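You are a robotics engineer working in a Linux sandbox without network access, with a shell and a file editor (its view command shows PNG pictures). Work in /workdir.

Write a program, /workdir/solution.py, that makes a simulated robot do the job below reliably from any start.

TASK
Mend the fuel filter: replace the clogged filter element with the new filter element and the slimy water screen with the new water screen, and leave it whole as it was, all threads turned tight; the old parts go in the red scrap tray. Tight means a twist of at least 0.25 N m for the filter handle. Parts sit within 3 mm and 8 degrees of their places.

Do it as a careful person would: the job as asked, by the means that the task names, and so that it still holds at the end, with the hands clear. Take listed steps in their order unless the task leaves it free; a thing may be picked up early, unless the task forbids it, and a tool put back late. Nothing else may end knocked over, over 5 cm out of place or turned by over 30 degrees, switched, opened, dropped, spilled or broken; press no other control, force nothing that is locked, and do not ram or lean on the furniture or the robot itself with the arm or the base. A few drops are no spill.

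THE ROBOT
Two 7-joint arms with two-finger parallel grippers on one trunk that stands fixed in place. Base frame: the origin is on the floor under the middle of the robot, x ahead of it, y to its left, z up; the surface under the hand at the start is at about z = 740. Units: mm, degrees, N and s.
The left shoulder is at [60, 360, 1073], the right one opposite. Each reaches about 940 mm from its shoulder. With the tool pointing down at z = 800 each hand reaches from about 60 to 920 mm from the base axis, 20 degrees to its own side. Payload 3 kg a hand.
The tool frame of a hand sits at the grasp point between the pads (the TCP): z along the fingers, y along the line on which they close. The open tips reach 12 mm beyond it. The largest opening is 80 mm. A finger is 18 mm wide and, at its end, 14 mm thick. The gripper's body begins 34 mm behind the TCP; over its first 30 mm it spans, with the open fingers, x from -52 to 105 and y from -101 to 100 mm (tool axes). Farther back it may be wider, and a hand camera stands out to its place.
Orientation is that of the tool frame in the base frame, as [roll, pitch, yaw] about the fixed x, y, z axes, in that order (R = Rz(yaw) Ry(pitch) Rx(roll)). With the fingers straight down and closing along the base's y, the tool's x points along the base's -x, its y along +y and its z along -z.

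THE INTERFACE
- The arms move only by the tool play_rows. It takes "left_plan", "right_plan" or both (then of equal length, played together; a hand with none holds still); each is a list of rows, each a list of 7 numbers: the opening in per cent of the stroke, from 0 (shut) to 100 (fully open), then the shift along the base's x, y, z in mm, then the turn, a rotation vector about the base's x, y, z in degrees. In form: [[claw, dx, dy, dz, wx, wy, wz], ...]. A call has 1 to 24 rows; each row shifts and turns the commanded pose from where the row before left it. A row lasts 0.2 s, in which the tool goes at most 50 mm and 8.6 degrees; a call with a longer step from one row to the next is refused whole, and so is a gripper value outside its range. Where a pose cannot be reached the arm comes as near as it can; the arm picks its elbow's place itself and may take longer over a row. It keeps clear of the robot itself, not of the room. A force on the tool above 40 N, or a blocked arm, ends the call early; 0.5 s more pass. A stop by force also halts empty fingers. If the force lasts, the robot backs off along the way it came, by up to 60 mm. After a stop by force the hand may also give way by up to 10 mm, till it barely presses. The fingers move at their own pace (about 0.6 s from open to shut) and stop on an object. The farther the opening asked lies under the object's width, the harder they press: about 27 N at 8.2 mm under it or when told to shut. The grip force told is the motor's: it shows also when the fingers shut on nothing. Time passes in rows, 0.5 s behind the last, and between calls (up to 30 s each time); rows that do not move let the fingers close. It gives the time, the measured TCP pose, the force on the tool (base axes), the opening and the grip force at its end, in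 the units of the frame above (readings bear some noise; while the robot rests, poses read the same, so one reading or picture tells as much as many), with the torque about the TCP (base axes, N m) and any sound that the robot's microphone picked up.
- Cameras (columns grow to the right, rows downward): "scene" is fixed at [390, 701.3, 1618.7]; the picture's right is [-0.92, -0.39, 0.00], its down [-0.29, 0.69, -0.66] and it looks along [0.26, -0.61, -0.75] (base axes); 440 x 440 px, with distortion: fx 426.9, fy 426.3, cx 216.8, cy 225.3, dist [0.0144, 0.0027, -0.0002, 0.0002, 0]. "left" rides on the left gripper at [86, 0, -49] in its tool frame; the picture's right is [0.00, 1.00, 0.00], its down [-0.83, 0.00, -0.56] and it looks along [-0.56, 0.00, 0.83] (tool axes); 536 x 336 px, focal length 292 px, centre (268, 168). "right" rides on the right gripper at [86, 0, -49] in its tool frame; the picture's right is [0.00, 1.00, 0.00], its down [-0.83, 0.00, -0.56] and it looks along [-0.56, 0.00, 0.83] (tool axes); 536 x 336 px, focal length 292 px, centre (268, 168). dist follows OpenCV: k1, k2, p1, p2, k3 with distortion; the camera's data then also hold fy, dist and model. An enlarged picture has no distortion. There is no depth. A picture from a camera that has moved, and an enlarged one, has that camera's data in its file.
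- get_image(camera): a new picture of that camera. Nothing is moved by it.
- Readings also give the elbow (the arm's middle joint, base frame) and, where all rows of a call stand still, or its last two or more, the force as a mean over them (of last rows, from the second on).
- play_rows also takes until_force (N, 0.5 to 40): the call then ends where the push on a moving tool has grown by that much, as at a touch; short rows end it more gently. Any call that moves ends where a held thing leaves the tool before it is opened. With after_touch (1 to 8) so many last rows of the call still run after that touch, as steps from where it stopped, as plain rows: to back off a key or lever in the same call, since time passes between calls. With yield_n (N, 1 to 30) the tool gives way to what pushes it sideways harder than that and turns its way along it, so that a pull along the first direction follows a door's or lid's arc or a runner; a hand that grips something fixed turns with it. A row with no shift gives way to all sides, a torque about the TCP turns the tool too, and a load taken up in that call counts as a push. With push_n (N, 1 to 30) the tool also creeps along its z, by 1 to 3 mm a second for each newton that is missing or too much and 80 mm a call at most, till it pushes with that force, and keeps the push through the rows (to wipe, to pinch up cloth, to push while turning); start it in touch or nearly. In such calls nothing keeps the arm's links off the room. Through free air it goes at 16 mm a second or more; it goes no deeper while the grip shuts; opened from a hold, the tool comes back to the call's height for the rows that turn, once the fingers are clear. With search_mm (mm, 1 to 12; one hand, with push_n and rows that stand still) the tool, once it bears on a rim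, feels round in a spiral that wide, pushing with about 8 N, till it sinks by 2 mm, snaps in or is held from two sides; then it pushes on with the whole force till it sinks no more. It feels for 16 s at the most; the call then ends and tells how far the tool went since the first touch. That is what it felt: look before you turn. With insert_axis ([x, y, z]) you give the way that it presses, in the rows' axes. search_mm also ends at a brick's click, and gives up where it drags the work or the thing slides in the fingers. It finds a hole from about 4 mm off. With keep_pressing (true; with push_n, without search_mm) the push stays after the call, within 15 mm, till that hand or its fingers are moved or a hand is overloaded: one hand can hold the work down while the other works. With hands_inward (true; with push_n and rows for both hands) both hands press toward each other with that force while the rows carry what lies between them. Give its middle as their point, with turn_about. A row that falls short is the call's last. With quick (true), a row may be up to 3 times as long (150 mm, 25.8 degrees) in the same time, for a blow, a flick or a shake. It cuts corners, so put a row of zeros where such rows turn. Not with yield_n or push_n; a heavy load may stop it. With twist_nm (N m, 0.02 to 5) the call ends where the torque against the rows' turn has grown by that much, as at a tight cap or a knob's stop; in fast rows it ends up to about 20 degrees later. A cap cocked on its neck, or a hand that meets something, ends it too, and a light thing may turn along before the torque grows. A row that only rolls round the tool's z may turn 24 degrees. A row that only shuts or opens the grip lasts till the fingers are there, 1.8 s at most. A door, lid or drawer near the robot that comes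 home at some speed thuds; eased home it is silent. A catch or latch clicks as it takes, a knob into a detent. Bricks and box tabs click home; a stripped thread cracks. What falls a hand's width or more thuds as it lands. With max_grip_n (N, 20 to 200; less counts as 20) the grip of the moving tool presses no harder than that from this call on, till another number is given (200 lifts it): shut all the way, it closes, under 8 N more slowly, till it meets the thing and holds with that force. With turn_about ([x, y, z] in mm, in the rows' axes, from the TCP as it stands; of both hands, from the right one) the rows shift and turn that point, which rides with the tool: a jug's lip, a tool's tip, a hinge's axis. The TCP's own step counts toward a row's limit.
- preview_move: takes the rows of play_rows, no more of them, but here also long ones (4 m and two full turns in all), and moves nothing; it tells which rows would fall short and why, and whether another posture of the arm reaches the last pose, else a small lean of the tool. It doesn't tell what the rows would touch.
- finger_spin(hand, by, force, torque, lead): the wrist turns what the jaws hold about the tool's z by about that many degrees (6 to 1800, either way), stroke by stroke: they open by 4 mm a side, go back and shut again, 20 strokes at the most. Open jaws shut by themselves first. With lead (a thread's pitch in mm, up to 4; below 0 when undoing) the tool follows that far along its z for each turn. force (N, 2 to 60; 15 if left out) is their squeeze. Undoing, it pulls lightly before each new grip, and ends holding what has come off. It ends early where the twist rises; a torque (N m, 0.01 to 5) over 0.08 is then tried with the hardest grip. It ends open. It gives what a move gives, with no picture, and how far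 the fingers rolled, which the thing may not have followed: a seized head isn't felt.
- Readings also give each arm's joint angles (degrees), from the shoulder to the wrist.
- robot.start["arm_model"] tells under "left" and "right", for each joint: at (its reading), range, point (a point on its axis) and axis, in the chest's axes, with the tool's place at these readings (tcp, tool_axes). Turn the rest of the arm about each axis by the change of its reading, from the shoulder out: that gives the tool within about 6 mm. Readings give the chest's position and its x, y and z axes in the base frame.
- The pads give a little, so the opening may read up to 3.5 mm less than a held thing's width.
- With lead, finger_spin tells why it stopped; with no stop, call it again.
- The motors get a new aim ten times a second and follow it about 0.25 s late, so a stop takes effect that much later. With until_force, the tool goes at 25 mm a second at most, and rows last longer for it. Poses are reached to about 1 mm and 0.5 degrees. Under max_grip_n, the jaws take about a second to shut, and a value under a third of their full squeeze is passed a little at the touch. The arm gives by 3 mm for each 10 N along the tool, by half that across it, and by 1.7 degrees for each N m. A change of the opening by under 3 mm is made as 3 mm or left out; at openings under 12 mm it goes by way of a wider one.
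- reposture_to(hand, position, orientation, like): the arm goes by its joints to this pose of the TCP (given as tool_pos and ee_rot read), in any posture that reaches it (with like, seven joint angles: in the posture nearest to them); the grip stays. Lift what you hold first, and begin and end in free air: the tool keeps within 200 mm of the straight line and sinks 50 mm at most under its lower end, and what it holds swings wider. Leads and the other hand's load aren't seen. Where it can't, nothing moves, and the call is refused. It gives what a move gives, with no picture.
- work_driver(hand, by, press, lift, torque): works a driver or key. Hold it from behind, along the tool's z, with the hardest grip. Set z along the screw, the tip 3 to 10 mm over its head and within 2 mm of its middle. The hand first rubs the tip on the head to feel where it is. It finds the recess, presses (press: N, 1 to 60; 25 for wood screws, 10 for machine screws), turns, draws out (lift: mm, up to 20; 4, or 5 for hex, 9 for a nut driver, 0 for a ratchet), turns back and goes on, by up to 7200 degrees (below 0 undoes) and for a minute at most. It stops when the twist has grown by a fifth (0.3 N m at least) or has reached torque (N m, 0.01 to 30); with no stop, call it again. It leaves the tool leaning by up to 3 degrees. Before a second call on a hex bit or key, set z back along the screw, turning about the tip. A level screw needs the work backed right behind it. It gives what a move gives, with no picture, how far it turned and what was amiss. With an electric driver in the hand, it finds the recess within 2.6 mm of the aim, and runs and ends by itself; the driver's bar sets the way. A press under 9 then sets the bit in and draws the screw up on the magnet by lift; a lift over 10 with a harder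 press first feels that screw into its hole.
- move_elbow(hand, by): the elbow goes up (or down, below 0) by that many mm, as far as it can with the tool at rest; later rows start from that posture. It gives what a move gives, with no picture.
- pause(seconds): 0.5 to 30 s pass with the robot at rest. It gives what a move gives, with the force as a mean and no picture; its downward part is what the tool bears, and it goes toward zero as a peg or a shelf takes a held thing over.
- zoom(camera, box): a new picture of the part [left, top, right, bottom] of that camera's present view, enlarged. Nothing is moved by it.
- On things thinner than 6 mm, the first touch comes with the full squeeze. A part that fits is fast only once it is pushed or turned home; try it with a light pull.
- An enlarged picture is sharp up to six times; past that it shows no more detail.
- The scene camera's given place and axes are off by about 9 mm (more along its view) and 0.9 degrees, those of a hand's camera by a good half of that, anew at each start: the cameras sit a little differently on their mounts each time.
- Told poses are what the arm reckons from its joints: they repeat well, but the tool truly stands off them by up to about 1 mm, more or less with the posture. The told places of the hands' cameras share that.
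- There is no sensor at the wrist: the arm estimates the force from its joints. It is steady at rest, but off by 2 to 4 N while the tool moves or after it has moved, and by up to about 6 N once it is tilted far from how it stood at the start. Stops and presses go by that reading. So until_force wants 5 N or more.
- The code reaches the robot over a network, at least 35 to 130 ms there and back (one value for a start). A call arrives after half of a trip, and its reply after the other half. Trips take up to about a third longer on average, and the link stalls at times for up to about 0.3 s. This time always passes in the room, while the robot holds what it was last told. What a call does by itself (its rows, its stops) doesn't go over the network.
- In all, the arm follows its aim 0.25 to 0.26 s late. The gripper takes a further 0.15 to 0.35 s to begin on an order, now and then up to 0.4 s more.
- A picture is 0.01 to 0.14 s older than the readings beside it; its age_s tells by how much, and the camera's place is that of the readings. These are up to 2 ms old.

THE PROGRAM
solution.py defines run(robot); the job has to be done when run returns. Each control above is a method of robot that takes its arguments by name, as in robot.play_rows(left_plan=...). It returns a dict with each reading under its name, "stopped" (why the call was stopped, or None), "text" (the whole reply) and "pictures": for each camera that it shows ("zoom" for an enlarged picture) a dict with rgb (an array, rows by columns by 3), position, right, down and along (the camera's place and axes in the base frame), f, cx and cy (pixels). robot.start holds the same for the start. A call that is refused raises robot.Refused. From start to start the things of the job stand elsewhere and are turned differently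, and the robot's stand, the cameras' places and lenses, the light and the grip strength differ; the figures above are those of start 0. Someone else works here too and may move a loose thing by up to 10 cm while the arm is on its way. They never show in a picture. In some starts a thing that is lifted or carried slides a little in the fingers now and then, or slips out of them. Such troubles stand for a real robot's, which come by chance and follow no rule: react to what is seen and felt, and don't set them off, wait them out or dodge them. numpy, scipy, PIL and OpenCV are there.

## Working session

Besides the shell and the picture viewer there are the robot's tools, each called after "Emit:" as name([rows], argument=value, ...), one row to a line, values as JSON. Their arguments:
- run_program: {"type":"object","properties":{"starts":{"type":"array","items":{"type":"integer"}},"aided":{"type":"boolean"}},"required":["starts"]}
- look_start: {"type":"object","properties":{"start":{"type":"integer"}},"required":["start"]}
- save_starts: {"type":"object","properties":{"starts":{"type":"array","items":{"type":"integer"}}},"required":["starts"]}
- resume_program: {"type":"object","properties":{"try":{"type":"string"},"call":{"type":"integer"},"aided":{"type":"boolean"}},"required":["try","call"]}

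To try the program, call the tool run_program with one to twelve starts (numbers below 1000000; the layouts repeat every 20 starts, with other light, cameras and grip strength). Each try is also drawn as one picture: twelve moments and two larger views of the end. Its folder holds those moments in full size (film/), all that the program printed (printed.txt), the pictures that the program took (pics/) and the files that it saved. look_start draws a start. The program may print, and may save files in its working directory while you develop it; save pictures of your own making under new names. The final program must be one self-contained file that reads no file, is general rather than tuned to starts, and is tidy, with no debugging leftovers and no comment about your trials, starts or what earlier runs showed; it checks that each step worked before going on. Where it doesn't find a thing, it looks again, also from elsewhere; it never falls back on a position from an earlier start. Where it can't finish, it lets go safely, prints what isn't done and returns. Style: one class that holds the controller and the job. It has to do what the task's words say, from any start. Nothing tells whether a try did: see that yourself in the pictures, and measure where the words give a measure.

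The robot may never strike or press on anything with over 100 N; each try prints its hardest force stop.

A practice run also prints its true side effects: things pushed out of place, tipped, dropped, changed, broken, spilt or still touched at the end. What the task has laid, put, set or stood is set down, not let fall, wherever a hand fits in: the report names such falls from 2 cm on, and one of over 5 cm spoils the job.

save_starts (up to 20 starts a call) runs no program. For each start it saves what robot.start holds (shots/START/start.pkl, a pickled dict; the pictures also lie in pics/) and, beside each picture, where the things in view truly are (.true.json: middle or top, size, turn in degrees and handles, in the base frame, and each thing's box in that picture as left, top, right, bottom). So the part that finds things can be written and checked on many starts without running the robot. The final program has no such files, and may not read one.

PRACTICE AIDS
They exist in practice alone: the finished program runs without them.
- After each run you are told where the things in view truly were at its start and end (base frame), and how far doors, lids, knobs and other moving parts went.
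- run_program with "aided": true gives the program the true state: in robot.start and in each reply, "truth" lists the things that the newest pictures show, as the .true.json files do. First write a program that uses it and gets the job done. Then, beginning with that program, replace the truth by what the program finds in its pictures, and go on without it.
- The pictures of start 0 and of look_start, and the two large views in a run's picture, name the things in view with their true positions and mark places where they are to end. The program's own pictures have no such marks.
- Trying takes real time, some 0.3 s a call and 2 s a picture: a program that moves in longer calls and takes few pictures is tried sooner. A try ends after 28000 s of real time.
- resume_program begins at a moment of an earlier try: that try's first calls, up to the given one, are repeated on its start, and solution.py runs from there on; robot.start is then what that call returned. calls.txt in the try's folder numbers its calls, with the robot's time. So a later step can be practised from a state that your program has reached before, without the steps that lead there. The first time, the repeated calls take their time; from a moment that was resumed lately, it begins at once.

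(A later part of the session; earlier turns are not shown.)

Emit:
run_program(starts=[20,25,34,23], aided=true)

```text
start 20: the program ran to its end; ended at 835 s after 520 calls; force stops 1, the hardest at 40 N; side effects: none; picture: runs/019_start20/film.png
truly, at the start (base frame, mm): new water screen middle [546.0, -2.0, 752.0], turned 167.0 degrees; new filter element middle [927.0, -230.0, 768.0], turned 175.0 degrees; spring plate middle [740.0, 10.0, 871.0], turned -90.0 degrees; filter cover middle [740.0, 10.0, 841.0], turned -90.0 degrees; filter handle middle [740.0, 10.0, 915.0], turned -90.0 degrees; clogged filter element middle [740.0, 10.0, 834.0], turned -90.0 degrees; slimy water screen middle [740.0, 10.0, 794.0], turned -90.0 degrees; red scrap tray top [646.0, 285.0, 744.0], turned -57.0 degrees
truly, at the end (base frame, mm): new water screen middle [837.0, -194.0, 767.0], turned 131.0 degrees; new filter element middle [774.0, -315.0, 768.0], turned 168.0 degrees; spring plate middle [460.0, -293.0, 749.0], turned -91.0 degrees; filter cover middle [439.0, -130.0, 799.0], turned -90.0 degrees; filter handle middle [460.0, 119.0, 754.0], turned 91.0 degrees; clogged filter element middle [872.0, -162.0, 768.0], turned -91.0 degrees; slimy water screen middle [632.0, 307.0, 756.0], turned -104.0 degrees; red scrap tray top [646.0, 285.0, 744.0], turned -57.0 degrees
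Trying again: the tray is not to be seen
Trying again: the slimy water screen cannot be taken to the scrap tray as it is held
Trying again: something is in the way of the clogged filter element
Trying again: the right hand did not get through: None
Giving up: the right hand did not get through: None. Not done: take the slimy water screen to the scrap tray; take the new water screen to the post; take the new filter element to the post; take the spring plate to the post; take the filter cover to the post; take the filter handle to the post; tighten the handle

start 25: the program ran to its end; ended at 1129 s after 576 calls; force stops 0; side effects: none; picture: runs/019_start25/film.png
truly, at the start (base frame, mm): new water screen middle [703.0, -311.0, 752.0], turned -159.0 degrees; new filter element middle [659.0, -102.0, 768.0], turned 130.0 degrees; spring plate middle [640.0, 10.0, 871.0], turned -90.0 degrees; filter cover middle [640.0, 10.0, 841.0], turned -90.0 degrees; filter handle middle [640.0, 10.0, 915.0], turned -90.0 degrees; clogged filter element middle [640.0, 10.0, 834.0], turned -90.0 degrees; slimy water screen middle [640.0, 10.0, 794.0], turned -90.0 degrees; red scrap tray top [591.0, 292.0, 744.0], turned -77.0 degrees; scrap tray middle [591.0, 292.0, 757.0], turned -77.0 degrees
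truly, at the end (base frame, mm): new water screen middle [703.0, -311.0, 752.0], turned -159.0 degrees; new filter element middle [659.0, -102.0, 768.0], turned 130.0 degrees; spring plate middle [640.0, 10.0, 871.0], turned -90.0 degrees; filter cover middle [638.0, 10.0, 875.0], turned -101.0 degrees; filter handle middle [430.0, 7.0, 754.0], turned 91.0 degrees; clogged filter element middle [641.0, 10.0, 834.0], turned -90.0 degrees; slimy water screen middle [640.0, 10.0, 794.0], turned -90.0 degrees; red scrap tray top [591.0, 292.0, 744.0], turned -77.0 degrees; scrap tray middle [591.0, 292.0, 757.0], turned -77.0 degrees
Trying again: the filter cover is not in the fingers
Trying again: the filter cover is nowhere to be seen
Trying again: the filter cover is nowhere to be seen
Trying again: the filter cover is nowhere to be seen
Trying again: the filter cover is nowhere to be seen
Trying again: the filter cover is nowhere to be seen
Trying again: the filter cover is nowhere to be seen
Trying again: the filter cover is nowhere to be seen
Giving up: the filter cover is nowhere to be seen. Not done: take the filter cover to the table; take the spring plate to the table; take the clogged filter element to the scrap tray; take the slimy water screen to the scrap tray; take the new water screen to the post; take the new filter element to the post; take the spring plate to the post; take the filter cover to the post; take the filter handle to the post; tighten the handle

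start 34: the program ran to its end; ended at 1071 s after 563 calls; force stops 0; side effects: none; picture: runs/019_start34/film.png
truly, at the start (base frame, mm): new water screen middle [756.0, -93.0, 752.0], turned -127.0 degrees; new filter element middle [564.0, -37.0, 768.0], turned -22.0 degrees; spring plate middle [790.0, 60.0, 871.0], turned -90.0 degrees; filter cover middle [790.0, 60.0, 841.0], turned -90.0 degrees; filter handle middle [790.0, 60.0, 915.0], turned -90.0 degrees; clogged filter element middle [790.0, 60.0, 834.0], turned -90.0 degrees; slimy water screen middle [790.0, 60.0, 794.0], turned -90.0 degrees; red scrap tray top [719.0, 343.0, 744.0], turned -67.0 degrees; scrap tray middle [719.0, 343.0, 757.0], turned -67.0 degrees
truly, at the end (base frame, mm): new water screen middle [756.0, -93.0, 752.0], turned -127.0 degrees; new filter element middle [553.0, -67.0, 768.0], turned -27.0 degrees; spring plate middle [471.0, 270.0, 749.0], turned -91.0 degrees; filter cover middle [636.0, -32.0, 776.0], turned -157.0 degrees; filter handle middle [529.0, 127.0, 754.0], turned 90.0 degrees; clogged filter element middle [470.0, -186.0, 768.0], turned -143.0 degrees; slimy water screen middle [790.0, 60.0, 794.0], turned -90.0 degrees; red scrap tray top [719.0, 343.0, 744.0], turned -67.0 degrees
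Trying again: the filter cover is not where it was expected
Trying again: the tray is not to be seen
Trying again: the tray is not to be seen
Trying again: the clogged filter element cannot be taken to the scrap tray as it is held
Trying again: the tray is not to be seen
Trying again: the tray is not to be seen
Trying again: the tray is not to be seen
Trying again: the tray is not to be seen
Trying again: the clogged filter element cannot be taken to the scrap tray as it is held
Giving up: the clogged filter element cannot be taken to the scrap tray as it is held. Not done: take the clogged filter element to the scrap tray; take the slimy water screen to the scrap tray; take the new water screen to the post; take the new filter element to the post; take the spring plate to the post; take the filter cover to the post; take the filter handle to the post; tighten the handle

start 23: the program ran to its end; ended at 1273 s after 737 calls; force stops 0; side effects: none; picture: runs/019_start23/film.png
truly, at the start (base frame, mm): new water screen middle [681.0, 193.0, 752.0], turned 93.0 degrees; new filter element middle [519.0, 27.0, 768.0], turned -53.0 degrees; spring plate middle [640.0, 60.0, 871.0], turned -90.0 degrees; filter cover middle [640.0, 60.0, 841.0], turned -90.0 degrees; filter handle middle [640.0, 60.0, 915.0], turned -90.0 degrees; clogged filter element middle [640.0, 60.0, 834.0], turned -90.0 degrees; slimy water screen middle [640.0, 60.0, 794.0], turned -90.0 degrees; red scrap tray top [514.0, 291.0, 744.0], turned -77.0 degrees; scrap tray middle [514.0, 291.0, 757.0], turned -77.0 degrees
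truly, at the end (base frame, mm): new water screen middle [641.0, 60.0, 794.0], turned 94.0 degrees; new filter element middle [640.0, 60.0, 834.0], turned -58.0 degrees; spring plate middle [639.0, 59.0, 871.0], turned -92.0 degrees; filter cover middle [762.0, -109.0, 775.0], turned -135.0 degrees; filter handle middle [701.0, 337.0, 754.0], turned 90.0 degrees; clogged filter element middle [525.0, 236.0, 772.0], turned -90.0 degrees; slimy water screen middle [509.0, 315.0, 756.0], turned -57.0 degrees; red scrap tray top [514.0, 291.0, 744.0], turned -77.0 degrees; scrap tray middle [514.0, 291.0, 757.0], turned -77.0 degrees
Trying again: the filter cover is not in the fingers
Trying again: the tray is not to be seen
Trying again: the slimy water screen cannot be taken to the scrap tray as it is held
Trying again: the fingers met something on their way to the filter cover
Trying again: the fingers met something on their way to the filter cover
Trying again: the filter cover is not in the fingers
Giving up: the filter cover is not in the fingers. Not done: take the filter cover to the post; take the filter handle to the post; tighten the handle
```

```bash
cd /workdir; sed -n '/plan clogged/,$p' runs/019_start20/log.txt | cut -c1-220
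```

```text
[185] t=317 plan clogged filter element -> scrap tray cpu=2.8 ('left', 50, -90, [6.0, -35.0, 5.0, 139.0, 55.0, 73.0, 85.0], array([675.4, 238.3, 790.1]))
  rec v38 clogged filter element n=1 s=0.99 at [740.2  10.6 833.5] err [ 0.2  0.6 -0.5  0.3]
  post shift [-0.4  0.6]
  pinch clogged filter element 55.4 33.8 [-2.1, -2.3, -0.1]
  held v39 clogged filter element ok=True scores [115. 117.] change [-0.3 -0.1  1.4  0.   0.8  0. ] err [ 0.3 -0.4 -0.3  0.7]
  held v40 clogged filter element ok=True scores [101. 111.] change [ 1.9 -0.   2.   0.   2.4  0.1] err [-0.  -0.9 -0.4  1.4]
  rec v42 scrap tray n=2 s=0.85 at [646.7 285.5 757.6] err [0.7 0.5 0.6 0. ]
  rec v42 scrap tray n=1 s=0.85 at [644.5 284.1 757.6] err [-1.5 -0.9  0.6  0. ]
MISHAP RuntimeError: the tray is not to be seen [201]
  held v43 clogged filter element ok=True scores [ 99. 115.] change [-4.2  0.2 -2.8 -0.  -4.9 -0. ] err [-0.2  0.6 -1.8  1.5]
   [203] t=341 left z=[676.9, 238.6, 790.2] F=[-2.2, -1.8, 0.4] Tz=0.26 w=55.4 {'until_force': 8} stopped in row 14 (left hand): the force on the tool changed by as muc 
  rec v47 clogged filter element n=2 s=0.20 at [740.    9.  832.6] err [  64.  -229.    60.6    0.2]
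  rec v48 clogged filter element n=1 s=0.37 at [1170.2  414.5  768. ] err [494.2 176.5  -4.   90. ]
  rec v49 clogged filter element n=1 s=0.13 at [1089.6  410.6  768.1] err [413.6 172.6  -3.9   0. ]
  rec v50 clogged filter element n=1 s=1.05 at [675.9 236.1 772.1] err [-0.1 -1.9  0.1  0. ]
[217] t=365 plan slimy water screen -> scrap tray cpu=1.1 ('left', 25, 0, [-6.0, -21.0, 1.0, 132.0, -74.0, -4.0, -107.0], array([631.1, 306. , 765.1]))
  rec v51 slimy water screen n=1 s=1.48 at [740.7   9.5 793.9] err [ 0.7 -0.5 -0.1  0.2]
  post shift [ 0.6 -0.6]
  pinch slimy water screen 52.6 31.8 [0.6, -1.3, 1.0]
  held v52 slimy water screen ok=True scores [134.  96.] change [-2.7  1.6 -3.3  0.  -3.   0. ] err [ 0.4 -1.2  1.7 -1.7]
  held v53 slimy water screen ok=False scores [105. 147.] change [ -7.   -0.6  -5.6   0.  -21.1   0.1] err [-4.5  0.9  1.4 19.4]
MISHAP RuntimeError: the slimy water screen cannot be taken to the scrap tray as it is held [233]
  held v54 slimy water screen ok=True scores [146. 146.] change [ 4.3  0.2 -5.   0.  -2.1 -0. ] err [-2.8  0.2  7.7 21.5]
   [235] t=389 left z=[634.6, 307.4, 765.0] F=[0.7, -2.2, 1.4] Tz=0.17 w=53.0 {'until_force': 8} stopped in row 13 (left hand): the force on the tool changed by as muc 
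  rec v58 slimy water screen n=2 s=0.30 at [740.9   9.2 785.8] err [ 108.9 -297.8   29.8    0. ]
  rec v59 slimy water screen n=1 s=0.81 at [631.6 305.3 756.1] err [-0.4 -1.7  0.1  0. ]
  rec v60 slimy water screen n=1 s=0.35 at [1171.2  402.4  767. ] err [539.2  95.4  11.   90. ]
  rec v61 slimy water screen n=1 s=0.23 at [1169.8  482.4  767. ] err [537.8 175.4  11.   90. ]
  rec v62 slimy water screen n=1 s=0.65 at [1182.7  440.   767. ] err [550.7 133.   11.   90. ]
  rec v66 slimy water screen n=2 s=0.28 at [741.4  10.1 786.6] err [ 109.4 -296.9   30.6    0.1]
  rec v67 slimy water screen n=1 s=0.79 at [631.5 305.6 756.1] err [-0.5 -1.4  0.1  0. ]
  rec v68 slimy water screen n=1 s=0.13 at [1152.6  433.6  752.1] err [520.6 126.6  -3.9   0. ]
  rec v69 slimy water screen n=1 s=0.20 at [1155.6  471.1  767. ] err [523.6 164.1  11.   90. ]
  rec v70 slimy water screen n=1 s=0.17 at [1152.9  424.5  752.1] err [520.9 117.5  -3.9   0. ]
  rec v74 slimy water screen n=2 s=0.32 at [741.    9.4 789.9] err [ 109.  -297.6   33.9    0. ]
  rec v75 slimy water screen n=1 s=0.74 at [631.8 306.3 756.1] err [-0.2 -0.7  0.1  0. ]
  rec v76 slimy water screen n=1 s=0.48 at [608.1 234.  767. ] err [-23.9 -73.   11.   90. ]
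  rec v77 slimy water screen n=1 s=0.49 at [593.3 256.8 767. ] err [-38.7 -50.2  11.   90. ]
  rec v78 slimy water screen n=1 s=0.11 at [558.1 316.1 767. ] err [-73.9   9.1  11.   90. ]
  rec v80 slimy water screen n=0 s=0.00 at [740.9  10.1 794.1] err [ 108.9 -296.9   38.1    0. ]
  rec v81 slimy water screen n=1 s=0.86 at [631.1 305.5 756.1] err [-0.9 -1.5  0.1  0. ]
  rec v82 slimy water screen n=1 s=0.83 at [631.  305.4 756. ] err [-1.  -1.6  0.   0. ]
  rec v83 slimy water screen n=1 s=0.22 at [580.9 260.9 771. ] err [-51.1 -46.1  15.   90. ]
  rec v84 slimy water screen n=1 s=0.03 at [613.1 368.  767. ] err [-18.9  61.   11.   90. ]
  rec v88 slimy water screen n=2 s=0.35 at [740.8   9.6 784.6] err [ 108.8 -297.4   28.6    0.2]
  rec v89 slimy water screen n=1 s=0.82 at [631.5 307.5 756.1] err [-0.5  0.5  0.1  0. ]
  rec v90 slimy water screen n=1 s=0.33 at [977.7 361.3 767. ] err [345.7  54.3  11.   90. ]
  rec v92 slimy water screen n=2 s=0.27 at [633.1 302.2 756. ] err [ 1.1 -4.8  0.   0. ]
  rec v93 slimy water screen n=1 s=0.11 at [1157.6  442.3  752.1] err [525.6 135.3  -3.9   0. ]
  rec v97 slimy water screen n=2 s=0.26 at [740.6   9.3 790.2] err [ 108.6 -297.7   34.2    0. ]
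  rec v98 slimy water screen n=1 s=0.81 at [632.1 304.9 756.1] err [ 0.1 -2.1  0.1  0. ]
  rec v99 slimy water screen n=1 s=0.29 at [880.6 611.9 767. ] err [248.6 304.9  11.   90. ]
  rec v100 slimy water screen n=1 s=0.50 at [859.3 624.1 767. ] err [227.3 317.1  11.   90. ]
  rec v101 slimy water screen n=1 s=0.42 at [1174.8  452.1  767. ] err [542.8 145.1  11.   90. ]
[301] t=464 plan slimy water screen -> scrap tray cpu=0.0 None
[301] t=464 plan slimy water screen -> scrap tray cpu=0.1 None
[301] t=464 plan slimy water screen -> table cpu=0.1 None
[303] t=475 plan clogged filter element -> table cpu=8.3 ('left', 50, 90, [-10.0, -37.0, 14.0, 138.0, -42.0, 82.0, -81.0], array([440. , 260. , 786.1]))
  rec v104 clogged filter element n=1 s=0.75 at [676.4 237.7 772. ] err [ 0.4 -0.3  0.   0. ]
  pinch clogged filter element 55.2 33.6 [2.2, 3.2, 0.3]
  held v105 clogged filter element ok=True scores [ 88. 115.] change [-2.6  0.8  3.   0.   1.4  0.3] err [ 1.  -0.7 -3.6  0.5]
  held v106 clogged filter element ok=True scores [91. 92.] change [ 3.7  0.6 -0.1 -0.   1.3 -0.1] err [ 1.8 -0.1 -0.8  0.3]
   [320] t=498 left z=[438.7, 260.0, 787.2] F=[2.8, 2.6, 0.3] Tz=0.18 w=55.2 {'until_force': 7} stopped in row 21 (left hand): the force on the tool changed by as muc 
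  release clogged filter element [438.7 260.  787.2] [2.8, 2.6, 0.3]
  rec v107 clogged filter element n=1 s=1.19 at [439.7 258.3 768.1] err [ 0.7 -0.7  0.1  0. ]
  rec v110 slimy water screen n=1 s=0.66 at [1193.1  441.5  767. ] err [561.1 134.5  11.   90. ]
  rec v112 slimy water screen n=2 s=0.35 at [740.9   9.3 785.8] err [ 108.9 -297.7   29.8    0. ]
  rec v113 slimy water screen n=1 s=0.83 at [631.3 305.4 756.1] err [-0.7 -1.6  0.1  0. ]
  rec v114 slimy water screen n=1 s=0.57 at [1170.   402.2  767. ] err [538.   95.2  11.   90. ]
  rec v115 slimy water screen n=1 s=0.23 at [1169.2  483.1  767. ] err [537.2 176.1  11.   90. ]
  rec v116 slimy water screen n=1 s=0.29 at [584.1 264.7 767. ] err [-47.9 -42.3  11.   90. ]
[335] t=508 plan slimy water screen -> scrap tray cpu=0.0 None
[335] t=508 plan slimy water screen -> scrap tray cpu=0.1 None
[335] t=508 plan slimy water screen -> table cpu=0.1 None
[337] t=528 plan new filter element -> table cpu=7.5 ('right', 50, 7, [13.0, -27.0, -5.0, 144.0, -11.0, 14.0, -170.0], array([ 830. , -220. ,  786.1]))
  rec v117 new filter element n=1 s=1.05 at [ 928.2 -232.3  768.2] err [ 1.2 -2.3  0.2  0. ]
  pinch new filter element 54.7 33.6 [0.6, 0.8, 2.8]
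  held v118 new filter element ok=False scores [78. 97.] change [5.3 0.7 8.2 0.  9.6 0.1] err [ 5.1 -0.5 -1.3  8.5]
  held v119 new filter element ok=True scores [121. 122.] change [-0.9  0.  -0.3  0.  -1.   0. ] err [ 4.  -0.7 -2.1 -9. ]
   [351] t=547 right z=[828.4, -220.2, 790.1] F=[-0.1, 0.1, 3.5] Tz=0.06 w=54.7 {'until_force': 7} stopped in row 20 (right hand): the force on the tool changed by as mu 
  release new filter element [ 828.4 -220.2  790.1] [-0.1, 0.1, 3.5]
  rec v120 new filter element n=1 s=0.88 at [ 820.9 -219.9  768.1] err [0.9 0.1 0.1 0. ]
  rec v123 slimy water screen n=1 s=0.64 at [1191.7  441.5  767. ] err [559.7 134.5  11.   90. ]
  rec v125 slimy water screen n=2 s=0.29 at [740.7   9.3 785.7] err [ 108.7 -297.7   29.7    0. ]
  rec v126 slimy water screen n=1 s=0.82 at [631.3 305.3 756.1] err [-0.7 -1.7  0.1  0. ]
  rec v127 slimy water screen n=1 s=0.38 at [1171.3  401.2  767. ] err [539.3  94.2  11.   90. ]
  rec v128 slimy water screen n=1 s=0.22 at [1169.4  482.7  767. ] err [537.4 175.7  11.   90. ]
  rec v129 slimy water screen n=1 s=0.64 at [1182.6  440.1  767. ] err [550.6 133.1  11.   90. ]
[366] t=559 plan slimy water screen -> scrap tray cpu=0.0 None
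[366] t=559 plan slimy water screen -> scrap tray cpu=0.1 None
[366] t=559 plan slimy water screen -> table cpu=0.1 None
[368] t=579 plan new filter element -> table cpu=9.5 ('right', 50, 45, [-36.0, -42.0, 40.0, 138.0, 76.0, 56.0, 104.0], array([ 780. , -310. ,  786.1]))
  rec v130 new filter element n=1 s=1.11 at [ 821.3 -220.3  768.1] err [ 1.3 -0.3  0.1  0. ]
  pinch new filter element 54.7 33.7 [1.0, 1.0, 2.2]
  held v131 new filter element ok=False scores [81. 99.] change [ 4.3  0.8 10.4  0.   9.4  0.1] err [ 4.7  3.2 -3.6  8.1]
  held v132 new filter element ok=True scores [118. 122.] change [ 1.3 -0.1 -3.6  0.  -0.6  0.2] err [ 3.5  1.4 -2.2 -9.4]
   [383] t=599 right z=[778.8, -310.9, 789.7] F=[0.4, 0.5, 1.0] Tz=0.08 w=54.7 {'until_force': 7} stopped in row 21 (right hand): the force on the tool changed by as mu 
  release new filter element [ 778.8 -310.9  789.7] [0.4, 0.5, 1.0]
  rec v133 new filter element n=1 s=0.87 at [ 774.7 -315.7  768. ] err [ 0.7 -0.7  0.   0. ]
  rec v136 slimy water screen n=1 s=0.65 at [1190.8  441.3  767. ] err [558.8 134.3  11.   90. ]
  rec v138 slimy water screen n=2 s=0.29 at [740.8   9.4 785.6] err [ 108.8 -297.6   29.6    0. ]
  rec v139 slimy water screen n=1 s=0.85 at [631.3 305.4 756.1] err [-0.7 -1.6  0.1  0. ]
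  rec v140 slimy water screen n=1 s=0.28 at [1170.5  404.5  767. ] err [538.5  97.5  11.   90. ]
  rec v141 slimy water screen n=1 s=0.26 at [1169.4  482.2  767. ] err [537.4 175.2  11.   90. ]
  rec v142 slimy water screen n=1 s=0.17 at [1171.3  597.4  767. ] err [539.3 290.4  11.   90. ]
[398] t=610 plan slimy water screen -> scrap tray cpu=0.0 None
[398] t=610 plan slimy water screen -> scrap tray cpu=0.1 None
[398] t=610 plan slimy water screen -> table cpu=0.2 None
[400] t=641 plan clogged filter element -> table cpu=20.0 ('right', 50, 0, [67.0, -46.0, -50.0, 137.0, -75.0, 43.0, -123.0], array([ 820. , -190. ,  786.1]))
  rec v143 clogged filter element n=1 s=0.89 at [439.3 257.8 768. ] err [ 0.3 -1.2  0.   0. ]
  pinch clogged filter element 55.2 33.8 [-1.4, -0.4, 3.4]
  held v144 clogged filter element ok=True scores [130. 138.] change [ 0.6  0.9  1.3 -0.   0.7 -0. ] err [ 0.5 -1.1 -0.5 -0.6]
  held v145 clogged filter element ok=True scores [125. 132.] change [-0.9  0.1  1.4 -0.   0.4 -0. ] err [ 1.  -1.5 -0.6 -0.3]
   [416] t=668 right z=[868.8, -149.6, 787.1] F=[-1.1, 0.6, 1.3] Tz=0.05 w=55.2 {'until_force': 7} stopped in row 21 (right hand): the force on the tool changed by as mu 
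  release clogged filter element [ 868.8 -149.6  787.1] [-1.1, 0.6, 1.3]
  rec v146 clogged filter element n=1 s=1.04 at [ 868.8 -149.6  768.1] err [ 0.8 -0.6  0.1  0. ]
  rec v149 slimy water screen n=1 s=0.65 at [1191.   441.3  767. ] err [559.  134.3  11.   90. ]
  rec v151 slimy water screen n=2 s=0.33 at [740.8   9.2 785.7] err [ 108.8 -297.8   29.7    0. ]
  rec v152 slimy water screen n=1 s=0.85 at [631.3 305.3 756.1] err [-0.7 -1.7  0.1  0. ]
  rec v153 slimy water screen n=1 s=0.36 at [1171.5  400.8  767. ] err [539.5  93.8  11.   90. ]
  rec v154 slimy water screen n=1 s=0.24 at [1169.3  482.   767. ] err [537.3 175.   11.   90. ]
  rec v155 slimy water screen n=1 s=0.15 at [1172.5  600.7  767. ] err [540.5 293.7  11.   90. ]
[431] t=678 plan slimy water screen -> scrap tray cpu=0.0 None
[431] t=678 plan slimy water screen -> scrap tray cpu=0.1 None
[431] t=678 plan slimy water screen -> table cpu=0.1 None
[433] t=694 plan clogged filter element -> table cpu=6.0 ('right', 50, -15, [23.0, -30.0, -18.0, 140.0, -53.0, 29.0, -124.0], array([ 850. , -180. ,  786.1]))
  rec v156 clogged filter element n=1 s=1.04 at [ 868.6 -149.9  768. ] err [ 0.6 -0.9  0.   0. ]
  pinch clogged filter element 55.2 34.0 [-0.4, -0.4, 2.2]
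  held v157 clogged filter element ok=True scores [129. 139.] change [-1.2  0.6  1.  -0.   0.2 -0.1] err [ 0.3 -0.3 -1.9  0.1]
  held v158 clogged filter element ok=True scores [128. 134.] change [ 0.   0.1 -0.5 -0.  -0.3 -0. ] err [ 0.8 -1.  -1.4  0.2]
   [447] t=714 right z=[849.6, -178.9, 786.0] F=[-1.4, -0.5, 3.2] Tz=0.14 w=55.1 {'until_force': 7} stopped in row 22 (right hand): the force on the tool changed by as mu 
  release clogged filter element [ 849.6 -178.9  786. ] [-1.4, -0.5, 3.2]
  rec v159 clogged filter element n=1 s=0.95 at [ 849.6 -179.4  768.1] err [ 0.6 -0.4  0.1  0. ]
  rec v162 slimy water screen n=1 s=0.65 at [1192.   441.5  767. ] err [560.  134.5  11.   90. ]
  rec v164 slimy water screen n=2 s=0.31 at [740.8   9.3 785.6] err [ 108.8 -297.7   29.6    0. ]
  rec v165 slimy water screen n=1 s=0.81 at [631.2 305.3 756.1] err [-0.8 -1.7  0.1  0. ]
  rec v166 slimy water screen n=1 s=0.83 at [631.3 305.3 756.1] err [-0.7 -1.7  0.1  0. ]
  rec v167 slimy water screen n=1 s=0.34 at [1169.7  401.1  767. ] err [537.7  94.1  11.   90. ]
  rec v168 slimy water screen n=1 s=0.25 at [1169.4  482.3  767. ] err [537.4 175.3  11.   90. ]
[462] t=725 plan slimy water screen -> scrap tray cpu=0.0 None
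[462] t=725 plan slimy water screen -> scrap tray cpu=0.1 None
[462] t=725 plan slimy water screen -> table cpu=0.1 None
[464] t=746 plan clogged filter element -> table cpu=10.1 ('right', 50, -15, [17.0, -29.0, -13.0, 141.0, -49.0, 26.0, -126.0], array([ 860. , -160. ,  786.1]))
  rec v169 clogged filter element n=1 s=1.02 at [ 849.3 -179.6  768. ] err [ 0.3 -0.6  0.   0. ]
  pinch clogged filter element 55.2 34.4 [-0.6, -1.0, 3.4]
  held v170 clogged filter element ok=False scores [ 78. 121.] change [ -7.1   0.6 -16.3  -0.  -17.7  -0.2] err [-7.4  0.7  3.8 17.7]
  held v171 clogged filter element ok=True scores [83. 84.] change [-0.7 -0.2  1.9 -0.   1.5 -0. ] err [ -6.5   0.7   0.  -16.4]
   [476] t=764 right z=[864.5, -159.6, 792.6] F=[-0.8, -1.0, 2.7] Tz=0.26 w=55.2 {'until_force': 7} stopped in row 18 (right hand): the force on the tool changed by as mu 
MISHAP RuntimeError: something is in the way of the clogged filter element [477]
  held v172 clogged filter element ok=True scores [129. 134.] change [ 0.   0.5  0.5 -0.   0.5 -0.1] err [ -6.3   0.8   0.5 -15.5]
  held v173 clogged filter element ok=True scores [133.  96.] change [ 0.7 -0.1  1.2 -0.   1.2 -0.1] err [ -6.4   0.7  -0.4 -14.4]
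   [481] t=770 right z=[863.0, -161.4, 792.2] F=[-0.1, 0.2, 2.6] Tz=0.18 w=55.2 {'until_force': 7} stopped in row 18 (right hand): the force on the tool changed by as mu 
   [483] t=774 right z=[863.3, -160.3, 791.5] F=[-0.9, 1.0, 1.1] Tz=0.19 w=55.2 {'until_force': 8} stopped in row 13 (right hand): the force on the tool changed by as mu 
  rec v176 slimy water screen n=1 s=0.66 at [1191.8  441.5  767. ] err [559.8 134.5  11.   90. ]
  rec v178 slimy water screen n=2 s=0.30 at [740.9   9.4 785.6] err [ 108.9 -297.6   29.6    0.1]
  rec v180 slimy water screen n=2 s=0.59 at [ 870.6 -163.8  752.2] err [ 238.6 -470.8   -3.8    0. ]
  rec v181 slimy water screen n=1 s=0.83 at [631.3 305.3 756.1] err [-0.7 -1.7  0.1  0. ]
  rec v182 slimy water screen n=1 s=0.34 at [1171.5  401.   767. ] err [539.5  94.   11.   90. ]
  rec v184 slimy water screen n=2 s=0.61 at [ 870.5 -163.8  752.1] err [ 238.5 -470.8   -3.9    0. ]
[498] t=783 plan slimy water screen -> scrap tray cpu=0.0 None
[498] t=783 plan slimy water screen -> scrap tray cpu=0.1 None
[498] t=783 plan slimy water screen -> table cpu=0.1 None
[500] t=805 plan new water screen -> table cpu=8.5 ('right', 50, -21, [15.0, -30.0, -12.0, 140.0, -51.0, 31.0, -120.0], array([ 850. , -180. ,  761.1]))
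  rec v185 new water screen n=1 s=1.54 at [546.9  -2.6 752.3] err [ 0.9 -0.6  0.3  0. ]
  pinch new water screen 52.6 32.2 [-2.7, -0.6, 1.1]
  held v186 new water screen ok=True scores [108. 107.] change [-1.4  0.2  0.6  0.   0.5  0. ] err [ 1.  -0.2 -1.3  0.4]
MISHAP RuntimeError: the right hand did not get through: None [512]
  held v187 new water screen ok=True scores [110. 115.] change [ 0.   0.5 -1.6 -0.  -0.6 -0. ] err [-0.9 -1.1 -0.8 -0.6]
   [516] t=826 right z=[853.5, -178.8, 814.5] F=[-1.0, 0.1, 6.7] Tz=0.13 w=52.5 {'until_force': 8} stopped in row 3 (right hand): the force on the tool passed its limit  
MISHAP RuntimeError: the right hand did not get through: None [520]
end t 835.4 cpu 241.218829471 calls 520 pics 187
```

View /workdir/runs/019_start20/film.png

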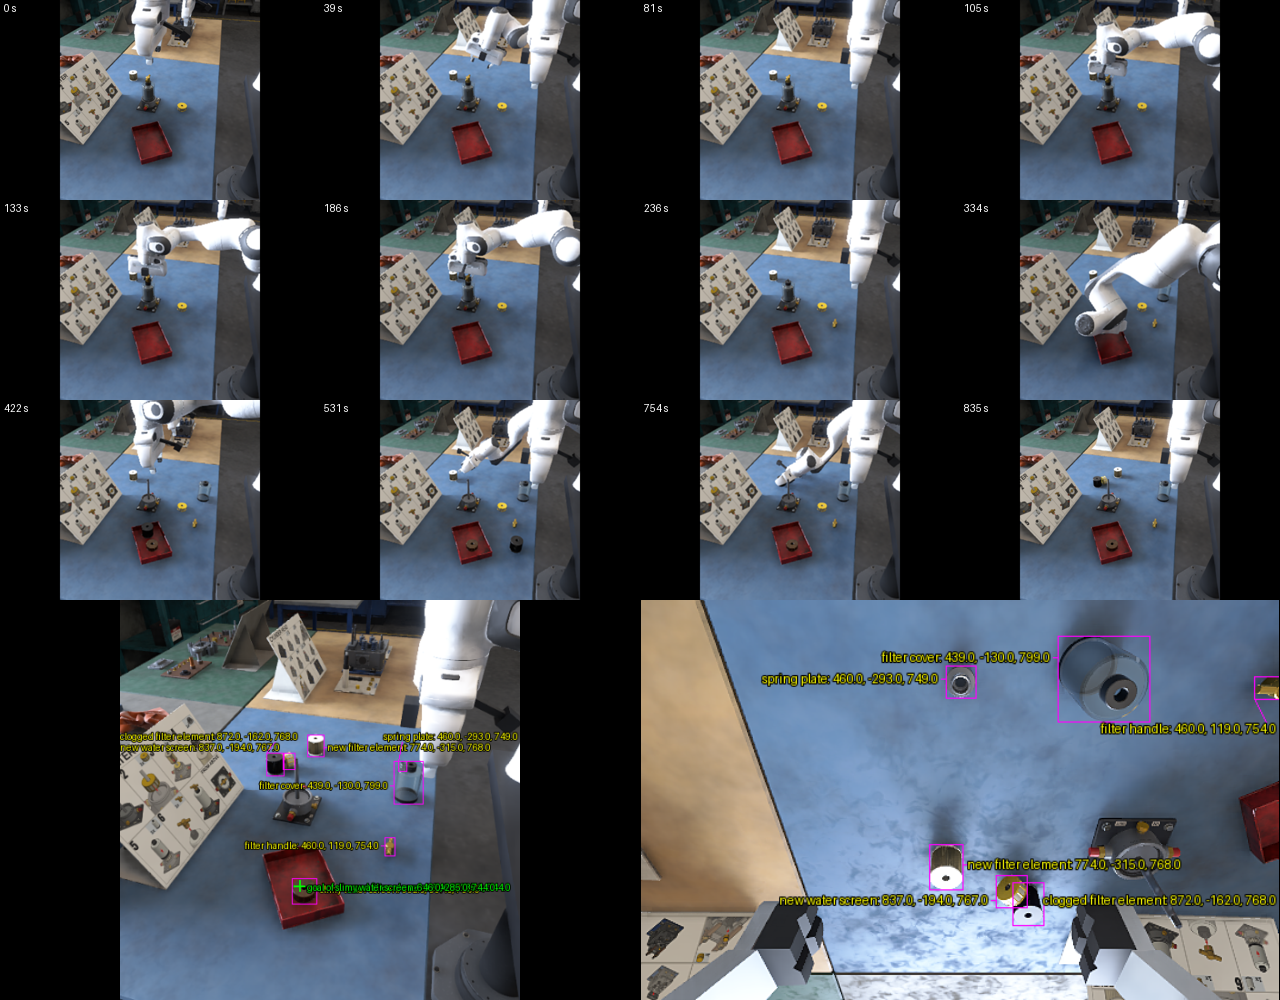

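```bash
cd /workdir && f(){ grep -v "until_force\|post shift" $1 | sed -e 's/filter //; s/water //' | cut -c1-150; }; echo 25; f runs/019_start25/log.txt | sed -n '1,26p'; echo 34; f runs/019_start34/log.txt | sed -n '/plan cover/,$p' | head -42
```

```text
25
  rec v10 handle n=8 s=0.73 at [640.   10.9 913.7] err [ 0.   0.9 -1.3  0.2]
[639.9  11.  740. ] err [-0.1  1.  -0.   0. ] scores [116. 111. 152.  75. 107.  73.] {'left': array([ 0.5, -1.2,  8.8, -0.3,  0.4, -0.3]), 'right': ar
  rec v13 leaflet n=2 s=0.90 at [906.3 345.2 873.7] err None
  rec v16 scrap tray n=1 s=1.20 at [590.  294.  757.5] err [-1.   2.   0.5  0. ]
  rec v19 new screen n=1 s=1.03 at [ 701.  -309.5  752. ] err [-2.   1.5 -0.   0. ]
  rec v23 new element n=2 s=1.10 at [ 658.8 -100.9  767.9] err [-0.2  1.1 -0.1  0. ]
[55] t=101 plan handle -> None cpu=0.1 ('left', 0, 90, [67.0, -51.0, -42.0, 138.0, -32.0, 86.0, -50.0], [])
  rec v24 handle n=1 s=0.88 at [639.4  10.9 912.5] err [-0.6  0.9 -2.5  0.1]
  held v25 handle ok=True scores [74. 71.] change [-1.9 -0.6 -1.1 -0.1 -2.6 -0.6] err [0.9 0.4 1.3 2.1]
  held v26 handle ok=True scores [78. 83.] change [-0.7 -0.   1.1 -0.   1.6 -1.3] err [ 0.9  2.1  0.5 -0.3]
  release handle [429.9   6.6 758.8] [-2.8, 0.6, -0.4]
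  rec v27 handle n=1 s=0.89 at [430.1   8.  753.9] err [ 0.1  1.  -0.1  0. ]
[145] t=243 plan cover -> table cpu=7.0 ('right', 0, -150, [16.0, -36.0, -6.0, 140.0, -3.0, 75.0, -18.0], array([ 800. , -150. ,  857.5]))
  rec v30 cover n=1 s=1.20 at [639.7  11.  837.7] err [-0.3  1.  -3.   0. ]
  pinch cover 31.3 34.2 [-0.1, 1.0, 0.7]
   [154] t=256 right z=[638.3, 11.0, 1046.7] F=[-0.9, 0.6, 0.0] Tz=-0.08 w=21.9 {} stopped in row 5 (right hand): the held thing left the tool; the co
MISHAP RuntimeError: the cover is not in the fingers [154]
  rec v34 cover n=2 s=0.22 at [640.2  10.8 837.8] err [  2.2   0.8 -36.9  -7.9]
  rec v35 cover n=1 s=0.23 at [786.7 591.2 775.8] err [148.6 581.4 -99.2  82. ]
  rec v36 cover n=1 s=0.18 at [765.4 564.6 775.8] err [127.4 554.4 -99.2  82. ]
  rec v37 cover n=1 s=0.40 at [870.6 575.6 775.8] err [232.5 565.4 -99.2  82. ]
  rec v38 cover n=1 s=0.16 at [747.7 571.5 775.8] err [109.8 561.3 -99.2  82. ]
  rec v42 cover n=2 s=0.21 at [639.7  10.8 832.8] err [  1.7   0.8 -41.9  -7.8]
  rec v43 cover n=1 s=0.28 at [852.  556.7 775.8] err [214.  546.9 -99.2  82. ]
  rec v44 cover n=1 s=0.20 at [761.7 559.  775.8] err [123.8 548.7 -99.2  82. ]
  rec v45 cover n=1 s=0.28 at [1012.5  142.5  775.8] err [374.3 132.5 -99.2  82. ]
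34
[133] t=243 plan cover -> table cpu=13.3 ('left', -10, 120, [3.0, -35.0, 6.0, 141.0, 12.0, 68.0, -56.0], array([610. ,  70. , 858.5]))
  rec v27 cover n=1 s=1.06 at [789.9  60.6 837.7] err [-0.1  0.6 -3.   0.3]
  pinch cover 31.4 41.2 [-1.0, -0.6, 1.0]
  held v28 cover ok=False scores [46. 53.] change [ 3.  -0.   6.4  0.   6.  -0. ] err [ 1.5 -2.3 -5.8  6.1]
  held v29 cover ok=True scores [34. 37.] change [ 0.5  0.2 -1.4 -0.   0.5  0.1] err [ 1.4 -2.6 -4.3 -5.5]
  release cover [604.6  79.6 862.8] [0.4, -2.6, 0.4]
  rec v30 cover n=1 s=0.42 at [612.   66.1 799.2] err [-0.   0.1  0.5  0. ]
MISHAP RuntimeError: the cover is not where it was expected [152]
  rec v33 cover n=1 s=0.24 at [790.   60.5 844.4] err [178.   -5.5  45.7   0.1]
  rec v35 cover n=2 s=0.38 at [610.3  69.2 799.2] err [-1.7  3.2  0.5  0. ]
  rec v36 cover n=1 s=0.28 at [448.6 645.6 775.8] err [-163.2  579.6  -23.2   90. ]
  rec v37 cover n=1 s=0.24 at [ 447.2 -526.9  775.8] err [-164.5 -592.9  -23.2   90. ]
  rec v38 cover n=1 s=0.11 at [602.1 609.8 775.8] err [ -9.9 543.5 -23.2  90. ]
  rec v42 cover n=2 s=0.09 at [790.4  59.9 835.7] err [178.4  -6.1  36.9   0.3]
  rec v43 cover n=1 s=0.16 at [1024.5  623.4  775.8] err [412.5 557.7 -23.2  90. ]
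  rec v44 cover n=1 s=0.09 at [980.2 605.1 775.8] err [368.2 539.3 -23.2  90. ]
  rec v45 cover n=1 s=0.24 at [1053.6  623.5  775.8] err [441.7 557.8 -23.2  90. ]
  rec v46 cover n=1 s=0.16 at [1160.7  147.6  775.8] err [548.4  81.6 -23.2  90. ]
  rec v50 cover n=2 s=0.11 at [790.2  60.7 831.6] err [178.2  -5.3  32.8   0.1]
  rec v51 cover n=1 s=0.24 at [950.5 616.7 775.8] err [338.3 550.8 -23.2  90. ]
  rec v53 cover n=2 s=0.40 at [610.8  67.  799.2] err [-1.2  1.   0.5  0. ]
  rec v54 cover n=1 s=0.22 at [941.4 607.  775.8] err [329.2 541.1 -23.2  90. ]
  rec v55 cover n=1 s=0.31 at [975.1 616.4 775.8] err [363.2 550.2 -23.2  90. ]
  rec v57 cover n=0 s=0.00 at [790.2  60.5 841.2] err [178.2  -5.5  42.5   0. ]
  rec v58 cover n=1 s=0.14 at [618.2 616.2 775.8] err [  6.2 550.  -23.2  90. ]
  rec v59 cover n=1 s=0.31 at [423.1 636.8 775.8] err [-188.7  571.   -23.2   90. ]
  rec v60 cover n=1 s=0.10 at [641.3 387.9 779.8] err [ 29.3 321.6 -19.2  90. ]
  rec v61 cover n=1 s=0.31 at [ 443.6 -521.1  775.8] err [-168.1 -587.   -23.2   90. ]
  rec v65 cover n=2 s=0.09 at [790.6  60.4 832.1] err [178.6  -5.6  33.4   0.1]
  rec v67 cover n=2 s=0.32 at [612.1  72.7 799.2] err [0.1 6.7 0.4 0. ]
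  rec v68 cover n=1 s=0.16 at [ 450.8 -285.2  775.8] err [-161.  -351.2  -23.2   90. ]
  rec v69 cover n=1 s=0.18 at [ 423.1 -314.3  775.8] err [-188.7 -380.5  -23.2   90. ]
  rec v70 cover n=1 s=0.11 at [ 453.6 -252.7  775.8] err [-158.1 -318.7  -23.2   90. ]
  rec v73 cover n=1 s=0.06 at [790.2  60.4 838.3] err [178.2  -5.6  39.6   0.1]
  rec v74 cover n=1 s=0.48 at [860.2 660.3 775.8] err [248.4 594.2 -23.2  90. ]
  rec v75 cover n=1 s=0.13 at [936.1 599.5 775.8] err [324.  533.7 -23.2  90. ]
  rec v76 cover n=1 s=0.20 at [957.4 619.8 775.8] err [345.5 553.6 -23.2  90. ]
  rec v78 cover n=2 s=0.34 at [683.3  84.5 775.8] err [ 71.   18.5 -23.2  90. ]
  rec v81 cover n=1 s=0.04 at [853.9 652.8 775.8] err [242.1 586.6 -23.2  90. ]
  rec v82 cover n=1 s=0.09 at [790.4  60.4 840.8] err [178.4  -5.6  42.    0.1]
  rec v84 cover n=2 s=0.38 at [610.2  68.9 799.2] err [-1.8  2.9  0.5  0. ]
  rec v85 cover n=1 s=0.25 at [433.7 642.8 775.8] err [-178.1  576.9  -23.2   90. ]
```

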